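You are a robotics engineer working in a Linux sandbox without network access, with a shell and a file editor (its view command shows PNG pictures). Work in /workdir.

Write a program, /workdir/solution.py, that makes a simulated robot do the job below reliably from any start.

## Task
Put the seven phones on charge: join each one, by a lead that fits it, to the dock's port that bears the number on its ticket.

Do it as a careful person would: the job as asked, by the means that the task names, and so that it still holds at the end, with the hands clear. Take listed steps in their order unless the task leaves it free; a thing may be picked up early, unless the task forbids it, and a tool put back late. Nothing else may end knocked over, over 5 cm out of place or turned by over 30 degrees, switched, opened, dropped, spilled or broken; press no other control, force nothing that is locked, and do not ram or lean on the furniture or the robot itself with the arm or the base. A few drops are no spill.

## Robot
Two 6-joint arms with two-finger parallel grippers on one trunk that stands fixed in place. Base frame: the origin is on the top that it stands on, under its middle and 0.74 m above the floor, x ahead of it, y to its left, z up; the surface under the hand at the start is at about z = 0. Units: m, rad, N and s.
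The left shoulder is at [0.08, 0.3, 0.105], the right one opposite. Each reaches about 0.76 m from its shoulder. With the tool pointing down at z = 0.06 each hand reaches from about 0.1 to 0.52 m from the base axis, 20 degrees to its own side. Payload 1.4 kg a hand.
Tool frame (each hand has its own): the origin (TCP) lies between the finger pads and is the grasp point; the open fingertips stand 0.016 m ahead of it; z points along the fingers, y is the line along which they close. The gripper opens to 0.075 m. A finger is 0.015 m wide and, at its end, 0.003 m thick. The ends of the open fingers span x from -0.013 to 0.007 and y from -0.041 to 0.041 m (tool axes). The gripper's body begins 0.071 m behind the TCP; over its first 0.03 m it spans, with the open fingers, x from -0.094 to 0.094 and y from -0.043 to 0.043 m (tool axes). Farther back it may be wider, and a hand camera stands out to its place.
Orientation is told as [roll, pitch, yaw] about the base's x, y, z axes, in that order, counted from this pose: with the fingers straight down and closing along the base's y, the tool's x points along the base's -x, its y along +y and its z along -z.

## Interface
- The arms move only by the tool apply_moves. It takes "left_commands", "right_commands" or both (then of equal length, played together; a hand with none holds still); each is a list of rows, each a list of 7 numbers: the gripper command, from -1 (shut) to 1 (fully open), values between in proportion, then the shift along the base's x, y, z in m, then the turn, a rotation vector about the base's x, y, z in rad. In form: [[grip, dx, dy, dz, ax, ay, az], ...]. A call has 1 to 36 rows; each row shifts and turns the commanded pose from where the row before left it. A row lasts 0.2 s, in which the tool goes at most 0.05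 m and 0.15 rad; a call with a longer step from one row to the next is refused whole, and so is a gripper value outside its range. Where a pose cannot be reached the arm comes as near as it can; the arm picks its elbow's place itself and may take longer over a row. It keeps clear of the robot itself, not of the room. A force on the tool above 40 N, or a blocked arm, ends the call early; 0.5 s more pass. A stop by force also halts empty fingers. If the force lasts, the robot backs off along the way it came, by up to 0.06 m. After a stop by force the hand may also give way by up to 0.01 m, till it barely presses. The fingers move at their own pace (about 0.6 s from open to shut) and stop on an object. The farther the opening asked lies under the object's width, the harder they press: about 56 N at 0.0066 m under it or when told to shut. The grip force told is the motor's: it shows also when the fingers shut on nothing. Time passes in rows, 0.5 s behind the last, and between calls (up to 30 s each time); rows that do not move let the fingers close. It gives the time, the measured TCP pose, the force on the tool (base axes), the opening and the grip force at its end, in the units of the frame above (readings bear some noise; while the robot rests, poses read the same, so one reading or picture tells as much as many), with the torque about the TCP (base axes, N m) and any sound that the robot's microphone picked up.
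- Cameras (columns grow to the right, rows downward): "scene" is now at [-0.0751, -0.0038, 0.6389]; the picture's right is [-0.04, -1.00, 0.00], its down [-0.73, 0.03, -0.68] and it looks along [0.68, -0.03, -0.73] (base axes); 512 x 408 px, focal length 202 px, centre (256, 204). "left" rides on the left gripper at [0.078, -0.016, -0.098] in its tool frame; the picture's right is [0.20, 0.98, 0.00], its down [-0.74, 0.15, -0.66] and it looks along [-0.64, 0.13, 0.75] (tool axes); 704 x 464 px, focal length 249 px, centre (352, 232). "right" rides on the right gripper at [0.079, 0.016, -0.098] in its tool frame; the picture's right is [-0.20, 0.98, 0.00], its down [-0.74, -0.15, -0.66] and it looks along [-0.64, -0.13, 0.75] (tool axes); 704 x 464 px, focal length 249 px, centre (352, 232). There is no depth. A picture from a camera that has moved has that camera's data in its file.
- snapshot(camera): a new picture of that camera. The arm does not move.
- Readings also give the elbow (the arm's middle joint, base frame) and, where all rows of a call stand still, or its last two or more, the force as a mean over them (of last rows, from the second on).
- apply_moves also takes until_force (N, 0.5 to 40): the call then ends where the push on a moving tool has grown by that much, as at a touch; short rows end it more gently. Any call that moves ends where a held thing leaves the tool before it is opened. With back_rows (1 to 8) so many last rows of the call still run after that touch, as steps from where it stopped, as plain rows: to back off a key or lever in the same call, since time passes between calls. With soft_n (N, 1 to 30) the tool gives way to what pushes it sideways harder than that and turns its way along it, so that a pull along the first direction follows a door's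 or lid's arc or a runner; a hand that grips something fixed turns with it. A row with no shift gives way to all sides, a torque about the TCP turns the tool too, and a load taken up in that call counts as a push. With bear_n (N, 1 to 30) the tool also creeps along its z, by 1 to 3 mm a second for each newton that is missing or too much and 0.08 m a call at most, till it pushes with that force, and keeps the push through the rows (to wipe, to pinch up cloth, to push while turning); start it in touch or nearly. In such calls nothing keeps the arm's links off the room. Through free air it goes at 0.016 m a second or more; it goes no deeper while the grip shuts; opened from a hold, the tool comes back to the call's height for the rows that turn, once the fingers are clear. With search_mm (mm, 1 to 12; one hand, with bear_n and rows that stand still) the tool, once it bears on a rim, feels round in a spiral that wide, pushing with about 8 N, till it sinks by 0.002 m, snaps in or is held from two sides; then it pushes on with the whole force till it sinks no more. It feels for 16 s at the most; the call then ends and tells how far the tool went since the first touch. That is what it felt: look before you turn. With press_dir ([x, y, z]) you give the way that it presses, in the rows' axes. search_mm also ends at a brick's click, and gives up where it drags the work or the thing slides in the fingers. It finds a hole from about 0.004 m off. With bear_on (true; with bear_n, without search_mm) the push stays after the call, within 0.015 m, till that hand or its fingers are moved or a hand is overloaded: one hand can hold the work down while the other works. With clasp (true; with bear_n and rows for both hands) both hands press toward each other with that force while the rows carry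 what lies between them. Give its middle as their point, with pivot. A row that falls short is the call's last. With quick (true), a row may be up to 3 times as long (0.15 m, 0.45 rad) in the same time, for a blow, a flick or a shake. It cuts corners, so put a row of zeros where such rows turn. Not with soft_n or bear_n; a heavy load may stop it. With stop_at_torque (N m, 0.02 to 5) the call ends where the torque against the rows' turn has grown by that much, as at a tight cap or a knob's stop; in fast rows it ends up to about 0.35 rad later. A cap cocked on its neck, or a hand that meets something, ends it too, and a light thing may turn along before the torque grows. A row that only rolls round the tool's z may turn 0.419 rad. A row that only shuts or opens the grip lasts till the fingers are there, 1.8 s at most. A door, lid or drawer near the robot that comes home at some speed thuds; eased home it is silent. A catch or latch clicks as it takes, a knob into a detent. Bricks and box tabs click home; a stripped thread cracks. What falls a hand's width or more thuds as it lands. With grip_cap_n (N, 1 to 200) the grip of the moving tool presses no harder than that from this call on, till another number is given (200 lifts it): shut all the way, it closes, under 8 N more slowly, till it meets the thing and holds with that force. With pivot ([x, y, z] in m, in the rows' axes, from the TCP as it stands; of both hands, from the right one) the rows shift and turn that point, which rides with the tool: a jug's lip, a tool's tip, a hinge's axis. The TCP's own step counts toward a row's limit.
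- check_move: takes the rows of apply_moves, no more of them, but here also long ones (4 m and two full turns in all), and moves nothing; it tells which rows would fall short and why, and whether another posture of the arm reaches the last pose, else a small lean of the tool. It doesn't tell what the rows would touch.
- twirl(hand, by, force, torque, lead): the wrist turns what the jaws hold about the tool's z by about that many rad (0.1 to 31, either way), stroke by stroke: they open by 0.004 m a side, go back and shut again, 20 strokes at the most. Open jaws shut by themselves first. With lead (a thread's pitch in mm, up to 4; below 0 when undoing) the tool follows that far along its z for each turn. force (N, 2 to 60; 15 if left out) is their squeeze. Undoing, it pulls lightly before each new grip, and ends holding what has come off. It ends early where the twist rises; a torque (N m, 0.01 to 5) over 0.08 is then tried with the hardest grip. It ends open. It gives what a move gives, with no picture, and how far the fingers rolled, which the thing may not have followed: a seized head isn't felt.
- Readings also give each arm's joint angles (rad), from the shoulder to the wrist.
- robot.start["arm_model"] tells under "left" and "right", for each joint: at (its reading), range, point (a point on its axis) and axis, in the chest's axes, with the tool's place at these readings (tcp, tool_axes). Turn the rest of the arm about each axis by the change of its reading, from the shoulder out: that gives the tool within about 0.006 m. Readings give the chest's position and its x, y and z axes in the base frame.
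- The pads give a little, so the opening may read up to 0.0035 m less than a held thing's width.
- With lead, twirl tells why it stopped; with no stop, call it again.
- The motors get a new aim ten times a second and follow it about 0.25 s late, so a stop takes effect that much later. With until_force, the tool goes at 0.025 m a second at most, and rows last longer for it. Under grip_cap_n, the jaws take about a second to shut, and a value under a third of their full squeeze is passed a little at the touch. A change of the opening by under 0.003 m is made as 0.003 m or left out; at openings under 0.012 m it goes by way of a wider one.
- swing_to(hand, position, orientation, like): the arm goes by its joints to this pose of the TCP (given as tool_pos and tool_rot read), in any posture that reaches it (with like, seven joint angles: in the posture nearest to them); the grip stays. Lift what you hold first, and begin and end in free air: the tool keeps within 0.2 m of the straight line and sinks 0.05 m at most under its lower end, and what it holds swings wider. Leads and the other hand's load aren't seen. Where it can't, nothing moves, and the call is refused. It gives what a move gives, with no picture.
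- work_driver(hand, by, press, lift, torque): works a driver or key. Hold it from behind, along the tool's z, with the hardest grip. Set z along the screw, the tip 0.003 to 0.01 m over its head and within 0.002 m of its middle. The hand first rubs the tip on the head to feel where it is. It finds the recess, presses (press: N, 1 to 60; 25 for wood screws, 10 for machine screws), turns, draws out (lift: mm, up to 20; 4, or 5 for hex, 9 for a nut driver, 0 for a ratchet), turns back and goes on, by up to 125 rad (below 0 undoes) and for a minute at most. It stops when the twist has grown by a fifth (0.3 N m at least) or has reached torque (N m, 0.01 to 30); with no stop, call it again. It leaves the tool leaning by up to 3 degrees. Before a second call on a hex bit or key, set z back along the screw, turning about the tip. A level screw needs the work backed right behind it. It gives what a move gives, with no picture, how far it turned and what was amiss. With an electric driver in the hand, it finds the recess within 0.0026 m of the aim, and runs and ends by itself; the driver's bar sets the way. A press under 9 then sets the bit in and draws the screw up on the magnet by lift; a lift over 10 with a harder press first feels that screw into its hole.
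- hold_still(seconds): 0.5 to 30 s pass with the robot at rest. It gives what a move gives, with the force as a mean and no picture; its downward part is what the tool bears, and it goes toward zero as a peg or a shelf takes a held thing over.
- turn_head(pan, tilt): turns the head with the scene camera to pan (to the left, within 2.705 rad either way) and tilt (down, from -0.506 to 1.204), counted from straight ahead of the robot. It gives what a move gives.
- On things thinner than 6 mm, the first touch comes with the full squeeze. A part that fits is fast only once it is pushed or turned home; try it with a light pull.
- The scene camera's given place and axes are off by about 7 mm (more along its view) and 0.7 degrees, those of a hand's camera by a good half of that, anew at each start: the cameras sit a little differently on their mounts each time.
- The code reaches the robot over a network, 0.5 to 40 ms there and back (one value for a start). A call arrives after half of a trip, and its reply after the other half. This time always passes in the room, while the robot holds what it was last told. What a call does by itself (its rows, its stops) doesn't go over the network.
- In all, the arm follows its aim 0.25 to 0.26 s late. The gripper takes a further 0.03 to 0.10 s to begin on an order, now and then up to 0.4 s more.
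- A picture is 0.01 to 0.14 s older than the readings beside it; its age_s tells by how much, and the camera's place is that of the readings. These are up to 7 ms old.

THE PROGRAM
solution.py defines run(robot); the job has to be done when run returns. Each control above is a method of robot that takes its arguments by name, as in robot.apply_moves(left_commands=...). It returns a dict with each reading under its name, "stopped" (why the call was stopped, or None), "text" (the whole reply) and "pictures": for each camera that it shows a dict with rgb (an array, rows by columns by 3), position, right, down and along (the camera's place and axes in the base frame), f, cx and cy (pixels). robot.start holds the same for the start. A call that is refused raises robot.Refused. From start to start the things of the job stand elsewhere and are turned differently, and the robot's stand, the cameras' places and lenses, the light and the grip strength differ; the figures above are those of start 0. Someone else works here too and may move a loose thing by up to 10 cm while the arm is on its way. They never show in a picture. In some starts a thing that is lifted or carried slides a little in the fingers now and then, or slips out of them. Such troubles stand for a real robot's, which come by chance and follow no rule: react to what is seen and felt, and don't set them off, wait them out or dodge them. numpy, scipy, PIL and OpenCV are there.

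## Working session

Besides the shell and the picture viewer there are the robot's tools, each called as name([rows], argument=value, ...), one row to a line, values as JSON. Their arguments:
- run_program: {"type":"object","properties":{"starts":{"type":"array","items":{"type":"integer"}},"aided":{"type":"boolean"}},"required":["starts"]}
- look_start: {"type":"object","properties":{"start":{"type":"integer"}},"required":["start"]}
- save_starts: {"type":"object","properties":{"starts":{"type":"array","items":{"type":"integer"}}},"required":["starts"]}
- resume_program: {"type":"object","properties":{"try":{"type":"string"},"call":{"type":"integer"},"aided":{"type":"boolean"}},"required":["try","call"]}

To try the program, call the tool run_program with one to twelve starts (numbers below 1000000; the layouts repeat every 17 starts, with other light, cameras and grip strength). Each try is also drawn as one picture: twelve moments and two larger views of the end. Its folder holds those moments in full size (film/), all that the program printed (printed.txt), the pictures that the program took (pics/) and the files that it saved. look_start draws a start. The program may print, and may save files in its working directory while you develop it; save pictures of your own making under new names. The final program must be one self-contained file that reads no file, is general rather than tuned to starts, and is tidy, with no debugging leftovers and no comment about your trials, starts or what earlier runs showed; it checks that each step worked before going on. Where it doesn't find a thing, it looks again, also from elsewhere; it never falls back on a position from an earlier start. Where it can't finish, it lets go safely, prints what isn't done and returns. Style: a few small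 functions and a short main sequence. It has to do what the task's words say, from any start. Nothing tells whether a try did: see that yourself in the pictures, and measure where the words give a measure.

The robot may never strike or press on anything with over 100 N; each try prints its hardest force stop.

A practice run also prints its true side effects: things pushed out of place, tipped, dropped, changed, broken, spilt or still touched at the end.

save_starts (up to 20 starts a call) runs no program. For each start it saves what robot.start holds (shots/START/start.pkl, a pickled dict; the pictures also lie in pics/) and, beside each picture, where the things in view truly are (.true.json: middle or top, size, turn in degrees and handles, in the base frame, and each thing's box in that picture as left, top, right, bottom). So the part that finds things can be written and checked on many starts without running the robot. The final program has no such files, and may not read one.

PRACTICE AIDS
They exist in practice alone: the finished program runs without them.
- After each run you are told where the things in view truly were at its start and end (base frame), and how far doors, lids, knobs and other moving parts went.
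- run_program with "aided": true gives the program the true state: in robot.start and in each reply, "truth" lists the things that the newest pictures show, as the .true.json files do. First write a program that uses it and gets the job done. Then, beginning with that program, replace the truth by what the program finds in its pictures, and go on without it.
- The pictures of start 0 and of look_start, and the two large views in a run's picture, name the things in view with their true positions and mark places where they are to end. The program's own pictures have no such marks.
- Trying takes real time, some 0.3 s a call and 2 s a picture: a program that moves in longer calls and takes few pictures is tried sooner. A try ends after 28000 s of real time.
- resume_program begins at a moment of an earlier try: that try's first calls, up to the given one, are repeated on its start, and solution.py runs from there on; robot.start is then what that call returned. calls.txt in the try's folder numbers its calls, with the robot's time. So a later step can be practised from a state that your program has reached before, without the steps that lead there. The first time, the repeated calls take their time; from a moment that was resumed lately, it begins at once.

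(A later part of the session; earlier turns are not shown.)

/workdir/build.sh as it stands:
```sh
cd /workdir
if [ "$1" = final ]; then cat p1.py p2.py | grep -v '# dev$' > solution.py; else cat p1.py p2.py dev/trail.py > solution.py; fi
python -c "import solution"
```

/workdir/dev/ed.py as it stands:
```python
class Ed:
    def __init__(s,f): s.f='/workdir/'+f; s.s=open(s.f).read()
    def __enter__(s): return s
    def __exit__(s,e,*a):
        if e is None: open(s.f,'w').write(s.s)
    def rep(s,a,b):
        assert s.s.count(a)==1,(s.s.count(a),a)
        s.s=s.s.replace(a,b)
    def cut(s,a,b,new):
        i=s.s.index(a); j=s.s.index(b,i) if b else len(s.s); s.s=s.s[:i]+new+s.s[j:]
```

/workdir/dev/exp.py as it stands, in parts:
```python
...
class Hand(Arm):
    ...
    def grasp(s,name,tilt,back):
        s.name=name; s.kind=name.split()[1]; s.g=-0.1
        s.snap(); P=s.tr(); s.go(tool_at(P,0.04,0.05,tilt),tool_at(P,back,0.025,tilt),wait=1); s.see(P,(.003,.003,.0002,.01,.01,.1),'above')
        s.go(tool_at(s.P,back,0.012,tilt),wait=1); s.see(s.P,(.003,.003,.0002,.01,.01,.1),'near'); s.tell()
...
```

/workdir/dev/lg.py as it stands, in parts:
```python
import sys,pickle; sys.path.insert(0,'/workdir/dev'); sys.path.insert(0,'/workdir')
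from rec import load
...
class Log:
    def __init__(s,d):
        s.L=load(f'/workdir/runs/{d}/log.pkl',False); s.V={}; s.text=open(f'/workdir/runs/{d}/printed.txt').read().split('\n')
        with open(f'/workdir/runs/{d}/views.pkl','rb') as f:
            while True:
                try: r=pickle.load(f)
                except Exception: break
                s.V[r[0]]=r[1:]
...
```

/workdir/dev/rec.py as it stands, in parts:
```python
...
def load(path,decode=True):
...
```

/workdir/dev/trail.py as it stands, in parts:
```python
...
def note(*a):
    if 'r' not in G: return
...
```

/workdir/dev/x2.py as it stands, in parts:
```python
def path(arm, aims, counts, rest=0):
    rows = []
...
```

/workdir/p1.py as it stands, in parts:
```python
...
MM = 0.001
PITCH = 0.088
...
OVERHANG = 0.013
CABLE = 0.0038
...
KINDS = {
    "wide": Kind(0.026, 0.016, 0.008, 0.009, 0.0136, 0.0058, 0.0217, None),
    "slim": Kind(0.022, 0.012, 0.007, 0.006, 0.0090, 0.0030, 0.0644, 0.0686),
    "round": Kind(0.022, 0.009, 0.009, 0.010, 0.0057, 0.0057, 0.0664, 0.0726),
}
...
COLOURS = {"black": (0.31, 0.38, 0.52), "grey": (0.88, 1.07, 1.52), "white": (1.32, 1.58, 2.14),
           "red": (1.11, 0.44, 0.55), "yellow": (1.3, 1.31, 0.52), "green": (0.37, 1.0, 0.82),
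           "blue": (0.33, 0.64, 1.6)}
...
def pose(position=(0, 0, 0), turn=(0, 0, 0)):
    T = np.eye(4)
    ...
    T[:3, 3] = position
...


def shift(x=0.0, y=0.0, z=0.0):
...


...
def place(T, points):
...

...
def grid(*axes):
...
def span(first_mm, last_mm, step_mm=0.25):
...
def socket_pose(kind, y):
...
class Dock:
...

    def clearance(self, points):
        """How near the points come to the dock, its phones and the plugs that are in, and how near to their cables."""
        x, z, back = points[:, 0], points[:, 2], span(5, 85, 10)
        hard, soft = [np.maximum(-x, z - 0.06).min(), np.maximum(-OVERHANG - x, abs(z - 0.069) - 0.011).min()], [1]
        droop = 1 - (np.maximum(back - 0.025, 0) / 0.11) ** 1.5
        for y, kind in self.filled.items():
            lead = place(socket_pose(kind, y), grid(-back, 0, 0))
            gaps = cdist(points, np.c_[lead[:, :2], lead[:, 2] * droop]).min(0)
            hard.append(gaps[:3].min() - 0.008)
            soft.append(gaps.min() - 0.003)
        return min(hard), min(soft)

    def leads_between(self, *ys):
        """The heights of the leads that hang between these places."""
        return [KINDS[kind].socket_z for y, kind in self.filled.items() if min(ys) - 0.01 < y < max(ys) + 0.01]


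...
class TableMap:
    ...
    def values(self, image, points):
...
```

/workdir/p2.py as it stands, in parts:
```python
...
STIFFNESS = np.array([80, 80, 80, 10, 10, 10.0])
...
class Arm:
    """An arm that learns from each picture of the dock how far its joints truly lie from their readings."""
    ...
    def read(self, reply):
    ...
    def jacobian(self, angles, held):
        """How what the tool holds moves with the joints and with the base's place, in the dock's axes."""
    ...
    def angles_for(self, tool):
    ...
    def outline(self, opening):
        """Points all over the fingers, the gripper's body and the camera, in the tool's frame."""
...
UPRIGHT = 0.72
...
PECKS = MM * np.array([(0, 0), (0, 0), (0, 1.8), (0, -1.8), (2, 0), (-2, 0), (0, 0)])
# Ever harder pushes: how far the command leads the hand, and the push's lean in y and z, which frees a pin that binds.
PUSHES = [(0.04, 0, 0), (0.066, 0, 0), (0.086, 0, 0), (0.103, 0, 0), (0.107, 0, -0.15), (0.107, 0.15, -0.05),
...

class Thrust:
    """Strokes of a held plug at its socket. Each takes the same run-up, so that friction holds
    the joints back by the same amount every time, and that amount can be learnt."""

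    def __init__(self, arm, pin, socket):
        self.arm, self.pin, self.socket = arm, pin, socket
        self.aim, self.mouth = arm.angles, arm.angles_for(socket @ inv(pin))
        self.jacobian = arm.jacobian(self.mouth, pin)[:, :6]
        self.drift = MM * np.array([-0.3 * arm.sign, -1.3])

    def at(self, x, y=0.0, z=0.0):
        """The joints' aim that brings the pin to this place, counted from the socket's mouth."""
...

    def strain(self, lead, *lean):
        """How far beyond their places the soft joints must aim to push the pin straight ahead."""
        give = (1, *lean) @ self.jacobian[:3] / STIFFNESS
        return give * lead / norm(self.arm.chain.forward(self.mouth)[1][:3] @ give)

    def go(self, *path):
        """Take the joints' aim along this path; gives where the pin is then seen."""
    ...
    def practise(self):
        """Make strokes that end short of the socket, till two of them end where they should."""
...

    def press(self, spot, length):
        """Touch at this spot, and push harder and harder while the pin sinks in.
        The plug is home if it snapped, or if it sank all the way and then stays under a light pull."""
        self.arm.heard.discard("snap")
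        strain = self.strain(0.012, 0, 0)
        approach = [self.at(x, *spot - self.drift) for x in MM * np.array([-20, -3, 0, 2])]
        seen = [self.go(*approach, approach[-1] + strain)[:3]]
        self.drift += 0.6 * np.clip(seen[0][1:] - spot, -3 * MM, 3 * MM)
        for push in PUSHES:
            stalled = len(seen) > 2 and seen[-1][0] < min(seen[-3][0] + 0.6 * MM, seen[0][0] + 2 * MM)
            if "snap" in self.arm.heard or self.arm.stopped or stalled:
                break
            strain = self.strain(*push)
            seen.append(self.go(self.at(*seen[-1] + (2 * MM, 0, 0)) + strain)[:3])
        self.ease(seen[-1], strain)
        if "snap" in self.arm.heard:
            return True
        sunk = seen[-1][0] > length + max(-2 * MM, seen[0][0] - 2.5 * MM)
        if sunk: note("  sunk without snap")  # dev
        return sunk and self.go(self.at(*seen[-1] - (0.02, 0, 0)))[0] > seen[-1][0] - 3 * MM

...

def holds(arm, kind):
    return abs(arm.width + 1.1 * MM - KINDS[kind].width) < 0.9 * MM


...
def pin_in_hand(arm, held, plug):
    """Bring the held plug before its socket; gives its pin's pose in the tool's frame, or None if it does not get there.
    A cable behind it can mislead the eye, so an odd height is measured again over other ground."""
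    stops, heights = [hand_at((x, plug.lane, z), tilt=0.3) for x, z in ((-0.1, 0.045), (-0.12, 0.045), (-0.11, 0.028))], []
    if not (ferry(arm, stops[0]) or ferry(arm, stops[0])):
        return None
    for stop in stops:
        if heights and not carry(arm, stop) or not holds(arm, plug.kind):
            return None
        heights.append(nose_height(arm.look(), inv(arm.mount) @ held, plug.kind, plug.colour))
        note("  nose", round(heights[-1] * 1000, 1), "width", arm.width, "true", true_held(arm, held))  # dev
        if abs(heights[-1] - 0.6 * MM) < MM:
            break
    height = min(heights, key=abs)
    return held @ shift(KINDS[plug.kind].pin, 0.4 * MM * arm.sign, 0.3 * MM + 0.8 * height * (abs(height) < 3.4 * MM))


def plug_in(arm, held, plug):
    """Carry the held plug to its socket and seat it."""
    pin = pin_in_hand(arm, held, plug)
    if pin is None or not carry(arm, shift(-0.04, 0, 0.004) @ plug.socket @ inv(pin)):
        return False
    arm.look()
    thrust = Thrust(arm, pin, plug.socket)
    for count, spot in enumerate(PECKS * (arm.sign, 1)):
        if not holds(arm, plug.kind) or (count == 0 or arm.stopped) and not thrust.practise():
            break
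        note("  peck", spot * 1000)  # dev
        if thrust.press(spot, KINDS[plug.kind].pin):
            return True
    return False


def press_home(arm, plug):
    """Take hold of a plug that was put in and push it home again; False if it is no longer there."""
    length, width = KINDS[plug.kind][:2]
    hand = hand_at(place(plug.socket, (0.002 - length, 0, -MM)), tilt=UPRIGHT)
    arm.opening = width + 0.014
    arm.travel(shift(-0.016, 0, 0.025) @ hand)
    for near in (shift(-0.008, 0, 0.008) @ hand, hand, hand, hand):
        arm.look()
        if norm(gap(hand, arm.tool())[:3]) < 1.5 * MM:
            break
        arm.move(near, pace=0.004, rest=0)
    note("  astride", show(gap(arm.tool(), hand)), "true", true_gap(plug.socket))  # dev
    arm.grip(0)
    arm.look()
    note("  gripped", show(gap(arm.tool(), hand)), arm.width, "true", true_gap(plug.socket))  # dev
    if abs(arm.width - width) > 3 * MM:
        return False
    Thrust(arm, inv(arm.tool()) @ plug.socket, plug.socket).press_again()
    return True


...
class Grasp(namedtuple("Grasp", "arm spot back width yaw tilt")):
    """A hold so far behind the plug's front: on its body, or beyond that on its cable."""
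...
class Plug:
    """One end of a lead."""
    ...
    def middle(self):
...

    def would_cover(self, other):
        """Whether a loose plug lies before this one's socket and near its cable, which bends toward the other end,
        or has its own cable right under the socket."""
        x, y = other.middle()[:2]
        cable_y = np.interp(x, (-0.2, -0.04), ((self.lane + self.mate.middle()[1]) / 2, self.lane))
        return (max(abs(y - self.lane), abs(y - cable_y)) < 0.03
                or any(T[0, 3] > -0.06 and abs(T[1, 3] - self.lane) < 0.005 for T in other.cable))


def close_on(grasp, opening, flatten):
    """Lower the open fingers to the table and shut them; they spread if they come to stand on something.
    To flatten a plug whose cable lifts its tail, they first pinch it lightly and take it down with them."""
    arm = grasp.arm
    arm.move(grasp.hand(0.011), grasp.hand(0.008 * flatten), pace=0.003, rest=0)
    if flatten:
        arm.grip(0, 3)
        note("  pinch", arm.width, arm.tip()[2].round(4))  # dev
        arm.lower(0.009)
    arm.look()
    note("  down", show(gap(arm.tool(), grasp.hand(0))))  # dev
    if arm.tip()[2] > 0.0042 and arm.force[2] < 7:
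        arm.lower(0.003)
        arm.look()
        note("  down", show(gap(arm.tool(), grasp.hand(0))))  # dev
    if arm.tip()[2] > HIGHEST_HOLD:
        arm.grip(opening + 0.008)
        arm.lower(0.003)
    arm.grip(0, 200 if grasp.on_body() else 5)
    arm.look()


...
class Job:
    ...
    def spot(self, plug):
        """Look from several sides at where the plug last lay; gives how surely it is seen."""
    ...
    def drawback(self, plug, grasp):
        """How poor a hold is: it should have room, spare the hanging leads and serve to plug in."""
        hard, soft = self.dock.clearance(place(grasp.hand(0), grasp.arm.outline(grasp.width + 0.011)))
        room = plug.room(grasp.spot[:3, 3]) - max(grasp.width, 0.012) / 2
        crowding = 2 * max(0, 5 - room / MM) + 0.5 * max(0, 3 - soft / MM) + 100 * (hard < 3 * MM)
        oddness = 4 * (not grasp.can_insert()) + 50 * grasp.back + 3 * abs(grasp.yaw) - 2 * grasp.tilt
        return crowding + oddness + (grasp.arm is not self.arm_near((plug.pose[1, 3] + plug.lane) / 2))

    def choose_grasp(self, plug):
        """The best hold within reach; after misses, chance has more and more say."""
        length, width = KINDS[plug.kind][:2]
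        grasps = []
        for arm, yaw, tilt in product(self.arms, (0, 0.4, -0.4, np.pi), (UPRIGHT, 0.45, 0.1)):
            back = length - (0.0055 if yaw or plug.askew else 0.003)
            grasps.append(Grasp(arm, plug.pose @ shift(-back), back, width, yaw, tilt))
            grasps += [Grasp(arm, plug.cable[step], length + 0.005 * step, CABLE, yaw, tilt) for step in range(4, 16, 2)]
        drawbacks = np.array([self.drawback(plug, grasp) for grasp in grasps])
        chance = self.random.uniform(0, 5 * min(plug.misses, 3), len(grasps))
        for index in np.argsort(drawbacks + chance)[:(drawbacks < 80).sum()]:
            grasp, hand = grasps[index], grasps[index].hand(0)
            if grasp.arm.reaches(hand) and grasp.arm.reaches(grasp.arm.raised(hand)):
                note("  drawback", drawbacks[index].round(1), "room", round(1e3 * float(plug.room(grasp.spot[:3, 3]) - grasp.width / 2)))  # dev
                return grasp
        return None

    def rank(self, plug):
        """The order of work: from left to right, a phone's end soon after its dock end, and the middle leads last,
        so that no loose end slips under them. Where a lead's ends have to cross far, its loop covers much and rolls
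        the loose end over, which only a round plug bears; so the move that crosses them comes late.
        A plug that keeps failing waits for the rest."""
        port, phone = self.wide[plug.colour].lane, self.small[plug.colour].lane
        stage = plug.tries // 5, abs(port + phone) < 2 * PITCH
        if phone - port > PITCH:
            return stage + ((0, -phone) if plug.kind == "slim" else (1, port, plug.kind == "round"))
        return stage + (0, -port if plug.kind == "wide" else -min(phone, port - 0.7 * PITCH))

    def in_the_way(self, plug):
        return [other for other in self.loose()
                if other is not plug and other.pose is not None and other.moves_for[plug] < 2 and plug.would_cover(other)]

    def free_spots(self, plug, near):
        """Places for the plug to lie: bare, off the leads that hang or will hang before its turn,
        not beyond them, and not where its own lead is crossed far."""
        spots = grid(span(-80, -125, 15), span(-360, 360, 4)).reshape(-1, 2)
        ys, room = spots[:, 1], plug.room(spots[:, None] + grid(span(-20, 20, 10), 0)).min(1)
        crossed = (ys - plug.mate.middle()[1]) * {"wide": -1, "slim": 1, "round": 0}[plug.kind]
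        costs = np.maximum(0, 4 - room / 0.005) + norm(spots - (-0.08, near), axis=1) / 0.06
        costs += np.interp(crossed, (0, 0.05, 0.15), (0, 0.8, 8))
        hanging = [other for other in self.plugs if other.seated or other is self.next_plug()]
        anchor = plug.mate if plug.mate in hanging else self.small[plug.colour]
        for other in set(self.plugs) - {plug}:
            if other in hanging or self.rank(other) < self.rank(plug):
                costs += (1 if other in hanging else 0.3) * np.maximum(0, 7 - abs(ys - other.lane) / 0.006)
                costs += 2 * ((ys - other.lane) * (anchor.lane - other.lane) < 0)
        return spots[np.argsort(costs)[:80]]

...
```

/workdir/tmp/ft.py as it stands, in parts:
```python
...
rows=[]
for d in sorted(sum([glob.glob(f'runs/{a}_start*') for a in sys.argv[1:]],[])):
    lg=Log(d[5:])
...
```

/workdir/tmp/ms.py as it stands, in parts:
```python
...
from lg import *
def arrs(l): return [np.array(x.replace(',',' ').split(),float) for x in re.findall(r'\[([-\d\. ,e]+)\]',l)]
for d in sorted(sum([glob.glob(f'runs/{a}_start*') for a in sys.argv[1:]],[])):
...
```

View /workdir/tmp/a.png

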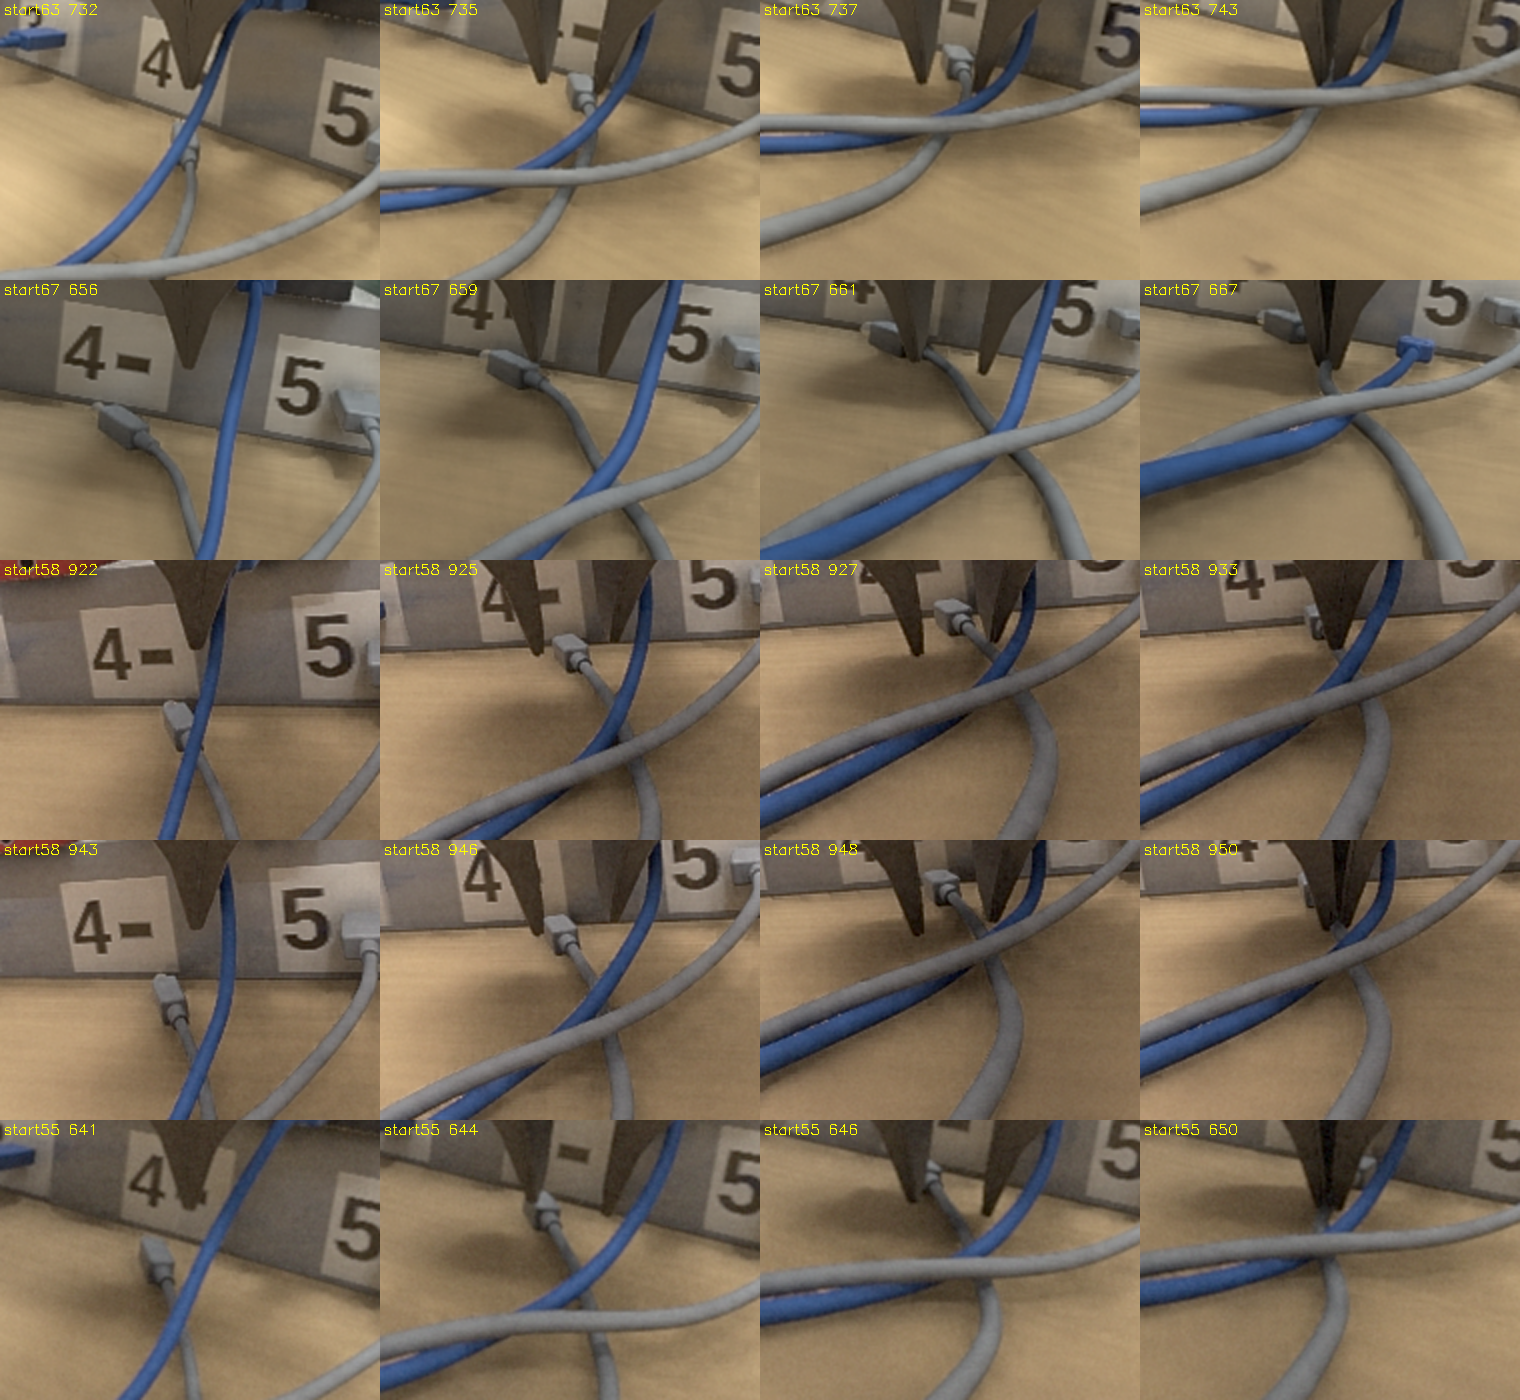

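```bash
cd /workdir; cp p2.py tmp/p2_026.py; cp p1.py tmp/p1_026.py; PYTHONPATH=dev python - <<'E'
from ed import Ed
with Ed('p1.py') as e:
    e.cut('''    def clearance(self, points):''','''    def leads_between''','''    def clearance(self, points):
        """How near the points come to the dock, its phones and the plugs that are in."""
        x, z, body = points[:, 0], points[:, 2], grid(span(-5, -25, 10), 0, 0)
        return min(np.maximum(-x, z - 0.06).min(), np.maximum(-OVERHANG - x, abs(z - 0.069) - 0.011).min(),
                   *(cdist(points, place(socket_pose(kind, y), body)).min() - 0.008 for y, kind in self.filled.items()))

''')
with Ed('p2.py') as e:
    e.cut('''    def would_cover(self, other):''','''def close_on''','''    def course(self, x):
        """The y at which the cable hangs once the plug is in; it bends toward the other end."""
        return np.interp(x, (-0.2, -0.04), ((self.lane + self.mate.middle()[1]) / 2, self.lane))

    def would_cover(self, other):
        """Whether a loose plug lies where this one will hang, or has its cable right under the socket."""
        x, y = other.middle()[:2]
        return (max(abs(y - self.lane), abs(y - self.course(x))) < 0.03
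                or any(T[0, 3] > -0.06 and abs(T[1, 3] - self.lane) < 0.005 for T in other.cable))

    def bent_by(self, points):
        """How steeply the hanging cable is pressed down by points that come to these places from above."""
        back = span(20, 110, 5)
        x, z = self.socket[0, 3] - back, self.socket[2, 3] * (1 - ((back - back[0]) / 0.115) ** 1.5)
        under = cdist(points[:, :2], np.c_[x, self.course(x)]) < 0.007
        return (under * (z - points[:, 2:]) / (back - 0.012)).max()


''')
    e.cut('''        hard, soft = self.dock.clearance(''','''        oddness =''','''        hand = place(grasp.hand(0), grasp.arm.outline(grasp.width + 0.011))
        bend = max((other.bent_by(hand) for other in self.plugs if other.seated), default=0)
        room = plug.room(grasp.spot[:3, 3]) - max(grasp.width, 0.012) / 2
        crowding = 2 * max(0, 5 - room / MM) + np.interp(bend, (0.45, 1.2), (0, 9)) + 100 * (self.dock.clearance(hand) < 3 * MM)
''')
E
bash build.sh; cat > tmp/bd.py <<'E'
import sys,re,glob; sys.path.insert(0,'/workdir/dev')
from lg import *
def arrs(l): return [np.array(x.replace(',',' ').split(),float) for x in re.findall(r'\[([-\d\. ,e]+)\]',l)]
class A: outline=Arm.outline
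rows=[]
for d in sorted(sum([glob.glob(f'runs/{a}_start*') for a in sys.argv[1:]],[])):
    T=open(d+'/printed.txt').read(); V={}
    with open(d+'/views.pkl','rb') as f:
        while True:
            try: r=pickle.load(f)
            except Exception: break
            V[r[0]]=r[1:]
    P={(c,w):Plug(c,'wide' if w else 'slim') for c in COLOURS for w in (0,1)}
    for (c,w),p in P.items(): p.mate=P[c,1-w]
    for part in T.split(' == ')[1:]:
        L=part.split('\n'); w=L[0].split(); a=arrs(L[0])
        if w[0]=='check':
            if 'MISSING' in part: P[w[1],w[2]=='wide'].seated=False
            continue
        h=[l for l in L if ' held [' in l]
        if not h: continue
        p=P[w[0],w[1]=='wide']; p.kind=w[1]; p.socket=socket_pose(w[1],a[1][1]*MM); p.pose=pose((*a[0][:2]*MM,0))
        if p.mate.socket is None: p.mate.socket=p.socket
        k=int(h[0].split()[0])
        if k in V:
            side,q,cam,mount=V[k][:4]; A.mount=mount; body='True' in L[0]
            hand=place(shift(z=-.003)@cam@inv(mount),A().outline((KINDS[w[1]].width if body else CABLE)+.011))
            b=max([(o.bent_by(hand),o.colour+o.kind[0]) for o in P.values() if o.seated],default=(0,''))
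            rows.append((round(b[0],2),b[1],d[5:].replace('start',''),k,w[0]+w[1][0],'POP'*('pop' in part.split(' held [')[0])))
        if 'SEATED' in part: p.seated=True
print(len(rows))
print(' | '.join(' '.join(map(str,r)) for r in sorted(rows) if r[0]>.62 or r[-1]))
print(np.histogram([r[0] for r in rows],[-9,.1,.2,.3,.4,.5,.6,.7,.8,1,9])[0])
E
python tmp/bd.py 022 024 025 026
```

```text
1151
0.63 blues 025_41 795 greyr  | 0.63 greenw 025_43 654 greens  | 0.64 blues 025_43 1322 greyw  | 0.64 bluew 025_48 950 greyr  | 0.65 blues 025_18 983 whitew  | 0.66 redw 022_2 145 whites  | 0.67 blues 024_27 1037 greyw  | 0.67 greyw 025_28 880 blackw  | 0.67 greyw 026_58 999 blues  | 0.68 blacks 025_47 1028 blackw  | 0.69 yellowr 026_51 500 greens  | 0.7 blues 024_27 1222 greyw  | 0.7 greenw 025_41 632 greens  | 0.71 blacks 026_51 977 yelloww  | 0.71 blues 024_25 791 greyr  | 0.71 blues 024_27 1189 greyw  | 0.72 blues 024_17 860 greyr  | 0.74 blues 025_19 632 blackw  | 0.74 blues 025_19 762 greyr  | 0.74 blues 025_34 793 greyr  | 0.74 blues 025_39 699 greyr  | 0.74 greyw 025_28 760 blackw  | 0.74 yellowr 026_58 401 greenw  | 0.76 blues 026_60 1336 greyr  | 0.76 yellowr 022_9 738 blackw  | 0.76 yellowr 024_31 454 greenw  | 0.78 blues 022_2 593 blackw  | 0.78 blues 024_27 1352 greyw  | 0.78 yellowr 024_24 464 greenw  | 0.81 blacks 025_47 1158 blackw  | 0.81 greyr 024_26 1516 blues POP | 0.81 whitew 025_18 200 whites  | 0.82 blues 025_18 803 greyr  | 0.82 blues 025_43 917 greyr  | 0.82 whites 022_1 296 reds  | 0.85 redw 026_53 133 whites  | 0.86 blacks 026_52 641 blues  | 0.86 blacks 026_67 288 yelloww  | 0.86 whitew 025_18 244 whites  | 0.87 redw 025_19 143 whites  | 0.88 blues 024_27 717 greyw  | 0.9 blacks 025_28 785 blackw  | 0.9 blacks 025_28 823 blackw  | 0.9 blues 024_22 792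 greyr  | 0.91 redw 025_47 155 whites  | 0.94 blues 025_47 982 blackw  | 0.95 blues 024_24 870 greyr  | 0.95 blues 024_27 845 greyr  | 0.95 blues 024_27 998 greyw  | 0.96 blues 024_27 1172 greyw  | 0.97 greyr 025_43 1252 greyw  | 0.97 yellowr 025_48 530 greenw  | 0.98 greens 026_58 1485 greenw  | 0.98 redw 024_30 157 whites  | 1.0 blacks 025_28 1011 blackw  | 1.01 blacks 025_47 1082 blackw  | 1.01 blues 024_27 1236 greyw  | 1.04 blues 024_27 1365 greyw  | 1.06 blues 022_1 865 greyr  | 1.12 blues 024_27 1380 greyw  | 1.12 blues 026_51 916 greyr  | 1.13 blacks 026_60 1400 yelloww  | 1.13 blues 024_27 1204 greyw  | 1.15 blues 024_24 849 greyr  | 1.15 whites 025_23 185 reds  | 1.19 blues 024_27 1395 greyw  | 1.19 blues 025_47 926 blackw  | 1.19 yellowr 024_17 691 blacks  | 1.22 blues 025_47 882 blackw  | 1.22 yellowr 025_41 461 greenw  | 1.27 blues 025_23 641 greyr  | 1.3 blues 025_44 693 greyr  | 1.32 blues 025_41 816 greyr  | 1.34 blues 024_32 636 greyr  | 1.38 blues 024_24 883 greyr  | 1.4 greyr 025_43 1300 greyw  | 1.41 blues 025_47 661 blackw  | 1.41 blues 025_47 682 blackw  | 1.46 blues 025_28 588 blackw  | 1.49 blues 025_47 833 blackw  | 1.5 blues 022_6 763 greyr  | 1.54 blues 025_28 565 blackw  | 1.6 blues 025_47 705 blackw  | 1.62 blues 022_16 687 greyr  | 1.62 blues 026_64 709 greyr  | 1.93 blues 026_54 654 greyr  | 1.99 blues 022_4 1125 greyr  | 1.99 blues 025_38 661 greyr  | 1.99 blues 026_55 650 greyr  | 2.0 blacks 026_51 955 yelloww  | 2.04 blues 025_47 861 blackw  | 2.05 blues 024_21 849 greyr  | 2.11 blues 025_19 618 blackw  | 2.21 greens 026_58 1426 greenw  | 2.4 blues 026_63 743 greyr POP | 2.5 blues 026_58 950 greyr POP | 2.5 yellowr 026_58 380 greenw  | 2.65 blues 026_65 863 greyr  | 3.18 blues 024_27 1023 greyw POP | 3.19 blues 026_58 933 greyr  | 3.26 blues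 026_67 667 greyr POP | 8.23 greyr 025_48 1021 greyw POP
[928  31  18  30  18  21  14  18  25  48]
```

```bash
cd /workdir; PYTHONPATH=dev python - <<'E'
from ed import Ed
with Ed('p2.py') as e:
    e.cut('''# Ever harder pushes''','''class Thrust''','''# Ever harder pushes: how far the command leads the hand, and how much the push leans down.
PUSHES = [(0.04, 0), (0.066, 0), (0.086, 0), (0.103, 0), (0.107, 0.15), (0.111, 0.3), (0.113, 0)]
# Turns that free a pin which binds in the mouth, as roll and rise of the nose.
ROCKS = [(0, 0), (0, 0.17), (0.12, 0.06), (-0.12, 0.06), (0, 0.24)]


''')
    e.rep('''        self.drift = MM * np.array([-0.3 * arm.sign, -1.3])
''','''        self.drift, self.face = MM * np.array([-0.3 * arm.sign, -1.3]), np.inf
''')
    e.cut('''    def strain(self, lead''','''        return give * lead''','''    def rocked(self, roll, rise):
        """The change of the joints that turns the plug about its pin's tip, as far as the table leaves the camera room."""
        turn = pose(turn=(roll, -min(rise, 5 * self.socket[2, 3]), 0))
        return np.subtract(*(self.arm.angles_for(self.socket @ T @ inv(self.pin)) for T in (turn, np.eye(4))))

    def strain(self, lead, lean=0):
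        """How far beyond their places the soft joints must aim to push the pin straight ahead."""
        give = (1, 0, -lean) @ self.jacobian[:3] / STIFFNESS
''')
    e.cut('''    def press(self, spot, length):''','''def holds(''','''    def press(self, spot, rock, length):
        """Touch at this spot, and push harder and harder while the pin sinks in; tells "missed", "bound" or "home".
        The plug is home if it snapped, or if it sank all the way and then stays under a light pull."""
        self.arm.heard.discard("snap")
        approach, strain = [self.at(x, *spot - self.drift) for x in MM * np.array([-20, -3, 0, 2])], self.strain(0.012)
        touch = seen = self.go(*approach, approach[-1] + strain)[:3]
        for count, push in enumerate(PUSHES):
            astray = seen[0] > length + 5 * MM or norm(seen[1:]) > 5 * MM
            missed = astray or count > 1 and seen[0] < min(self.face + MM, touch[0] + 0.3 * MM * min(count, 3))
            turn = self.rocked(*rock) * (count > 0)
            if "snap" in self.arm.heard or self.arm.stopped or missed:
                break
            strain = self.strain(*push)
            seen = self.go(self.at(*seen + (2 * MM, 0, 0)) + turn + strain)[:3]
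        self.ease(self.at(*seen) + turn, strain)
        sunk = seen[0] > length + max(-2 * MM, touch[0] - 2.5 * MM)
        if sunk and "snap" not in self.arm.heard: note("  sunk without snap")  # dev
        if "snap" in self.arm.heard or sunk and self.go(self.at(*seen - (0.02, 0, 0)) + turn)[0] > seen[0] - 3 * MM:
            return "home"
        if missed:
            self.drift += 0.6 * np.clip(touch[1:] - spot, -3 * MM, 3 * MM)
            self.face = min(self.face, max(seen[0], touch[0]))
        return "missed" if missed else "bound"

    def press_again(self):
        strain = self.strain(0.105)
        self.ease(self.at(*self.go(*(self.at(2 * MM) + share * strain for share in (0.4, 0.7, 1)))[:3]), strain)

    def ease(self, aim, strain):
        if not self.arm.stopped:
            self.go(*(aim + share * strain for share in (0.7, 0.4, 0.1)))


''')
    e.cut('''    thrust = Thrust(arm, pin, plug.socket)
''','''def press_home''','''    thrust, rocks = Thrust(arm, pin, plug.socket), iter(ROCKS)
    aimed = thrust.practise()
    for spot in PECKS * (arm.sign, 1):
        rock = (0, 0)
        while rock and aimed and holds(arm, plug.kind):
            note("  peck", spot * 1000, rock)  # dev
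            outcome = thrust.press(spot, rock, KINDS[plug.kind].pin)
            note("  outcome", outcome)  # dev
            if outcome == "home":
                return True
            rock = next(rocks, None) if outcome == "bound" else None
            aimed = not arm.stopped or thrust.practise()
    return False


''')
    e.rep('''    height = min(heights, key=abs)
    return held @ shift(KINDS[plug.kind].pin, 0.4 * MM * arm.sign, 0.3 * MM + 0.8 * height * (abs(height) < 3.4 * MM))
''','''    height = min(heights, key=abs)
    credible = abs(height) < (7.5 if np.ptp(heights) < 0.7 * MM else 3.4) * MM
    return held @ shift(KINDS[plug.kind].pin, 0.4 * MM * arm.sign, 0.3 * MM + 0.75 * height * credible)
''')
    e.rep('''        crowding = 2 * max(0, 5 - room / MM) + np.interp(bend, (0.45, 1.2), (0, 9)) + 100 * (self.dock.clearance(hand) < 3 * MM)
''','''        crowding = 2 * max(0, 5 - room / MM) + np.interp(bend, (0.6, 1.7, 2.4, 4), (0, 2, 9, 20))
        crowding += 100 * (self.dock.clearance(hand) < 3 * MM)
''')
    e.cut('''        grasps = []
''','''        drawbacks =''','''        grasps = []
        for arm, yaw, tilt in product(self.arms, (0, 0.4, -0.4, 0.75, -0.75, np.pi), (UPRIGHT, 0.45, 0.1)):
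            back = length - (0.0055 if yaw or plug.askew else 0.003)
            grasps += [Grasp(arm, plug.pose @ shift(-back), back, width, yaw, tilt)] * (abs(yaw) != 0.75)
            grasps += [Grasp(arm, plug.cable[step], length + 0.005 * step, CABLE, yaw, tilt) for step in (4, 6, 8, 11, 14, 18)]
''')
    e.cut('''        """The order of work''','''    def in_the_way''','''        """The order of work: from left to right, a phone's end soon after its dock end. The middle leads come last,
        inner end first, so that no loose end slips under a hanging lead. Where a lead's ends have to cross far, its loop
        covers much and rolls the loose end over, which only a round plug bears; so the move that crosses them comes late.
        A plug that keeps failing waits for the rest."""
        port, phone = self.wide[plug.colour].lane, self.small[plug.colour].lane
        crossed = phone - port > PITCH
        if abs(port + phone) < 2 * PITCH:
            return plug.tries // 5, 2 + crossed, abs(plug.lane)
        if crossed:
            return plug.tries // 5, plug.kind != "slim", -plug.lane
        return plug.tries // 5, 0, -port if plug.kind == "wide" else -min(phone, port - 0.7 * PITCH)

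''')
    e.rep('''        for other in set(self.plugs) - {plug}:
''','''        for other in set(self.plugs) - {plug}:
            costs += 0.5 * (not other.seated) * ((ys - other.middle()[1]) * (near - other.middle()[1]) < 0)
''')
E
bash build.sh; python tmp/dry.py $(ls runs | grep 026_) 024_start25 024_start32 025_start44 025_start23 025_start39; python - <<'E'
import re,glob,numpy as np
# how long does choose_grasp take (robot time between last look and first move)?
E
```

```text
026_start51 whW whitS(216>264,-80) reW redS(160>132,-80) whS reS blS yeW yeR greeS(-297>-352,-80) grW grS blW blueW(27>44,-80) blS greyW(104>96,-80) blW grW grR
026_start52 whitS(303>348,-125) whW redS(218>176,-80) reW redS(176>264,-80) whS reS blS yeW yeR greeS(-299>-352,-80) grW grS blW blueW(28>72,-80) blS blW grW grR
026_start53 whW reW whS reS blS yeW yeR greeS(-301>-352,-80) grW grS blW blS greyW(106>92,-80) blW grW grR
026_start54 whitS(281>264,-80) whW reW whS reS blacW(-71>32,-80) blS yeW yeR greeS(-302>-352,-80) grW grS blW blueW(9>44,-95) blS greyW(102>68,-125) blW grW grR
026_start55 whW whitS(227>264,-80) reW redS(177>132,-80) whS reS blacW(-71>-52,-80) blS yeW yeR greeS(-283>-352,-80) grW grS blW blueW(26>44,-125) blS blW grW grR
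026_start58 whW reW redS(166>132,-80) whS reS blacW(-73>28,-125) blS yeW yeR greeS(-309>-352,-80) grW grS blW blueW(9>28,-80) blueW(28>28,-80) blS blW grW grR
026_start60 whW greyW(204>116,-80) reW greyR(163>88,-80) whS reS blacW(-80>-52,-80) yellW(-81>-164,-80) blS yellR(-132>-188,-80) yeW yeR greeS(-292>-352,-80) grW grS blW blueW(17>44,-80) blS greyW(116>68,-80) blW grW grR
026_start62 whW reW redS(182>56,-110) whS reS blS yeW yeR grW grS blW blueW(7>44,-80) blS greyW(121>64,-125) blW grW grR
026_start63 reW redS(199>264,-80) whW reS whS blS yeW yeR greeS(-308>-352,-80) grW grS blW blueW(29>68,-80) greyR(2>92,-80) blS blW grW grR
026_start64 whW reW greyW(152>116,-125) whS reS blacW(-79>-56,-80) blS yeW yeR grW grS blW blueW(2>44,-80) blS greyW(116>68,-80) greyR(114>92,-80) blW grW grR
026_start65 whW reW whS reS blacW(-87>-60,-80) blacW(-60>-60,-80) blS yeW yeR greeS(-303>-352,-80) grW grS blW blueW(0>44,-80) blS greyW(131>72,-95) blW grW grR
026_start67 whW whitS(228>352,-80) reW redS(187>264,-80) whS reS blS yeW yeR greeS(-304>-352,-80) grW grS blW blS blW grW grR
024_start25 whW reW whS reS blacW(-78>-44,-80) blS yeW yeR greeS(-331>-352,-80) grW grS blW blueW(18>32,-80) blS blW grW grR
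024_start32 whW reW redS(166>132,-80) whS reS blS yeW yeR greeS(-297>-352,-80) grW grS blW blueW(15>40,-80) blS greyW(105>92,-80) blW grW grR
025_start44 whW whitS(225>264,-80) reW whS reS blS yeW yeR greeS(-280>-264,-80) grW grS blW greyR(29>32,-80) blS blW grW grR
025_start23 whW reW redS(157>132,-80) whS reS blacW(-66>-52,-80) blS yeW yeR greeS(-300>-352,-80) grW grS blW blueW(0>52,-80) blS blW grW grR
025_start39 whW reW redS(174>264,-80) whS reS blacW(-87>-56,-80) blS yeW yeR greeS(-329>-352,-80) grW grS blW blS greyW(107>92,-125) blW grW grR
```

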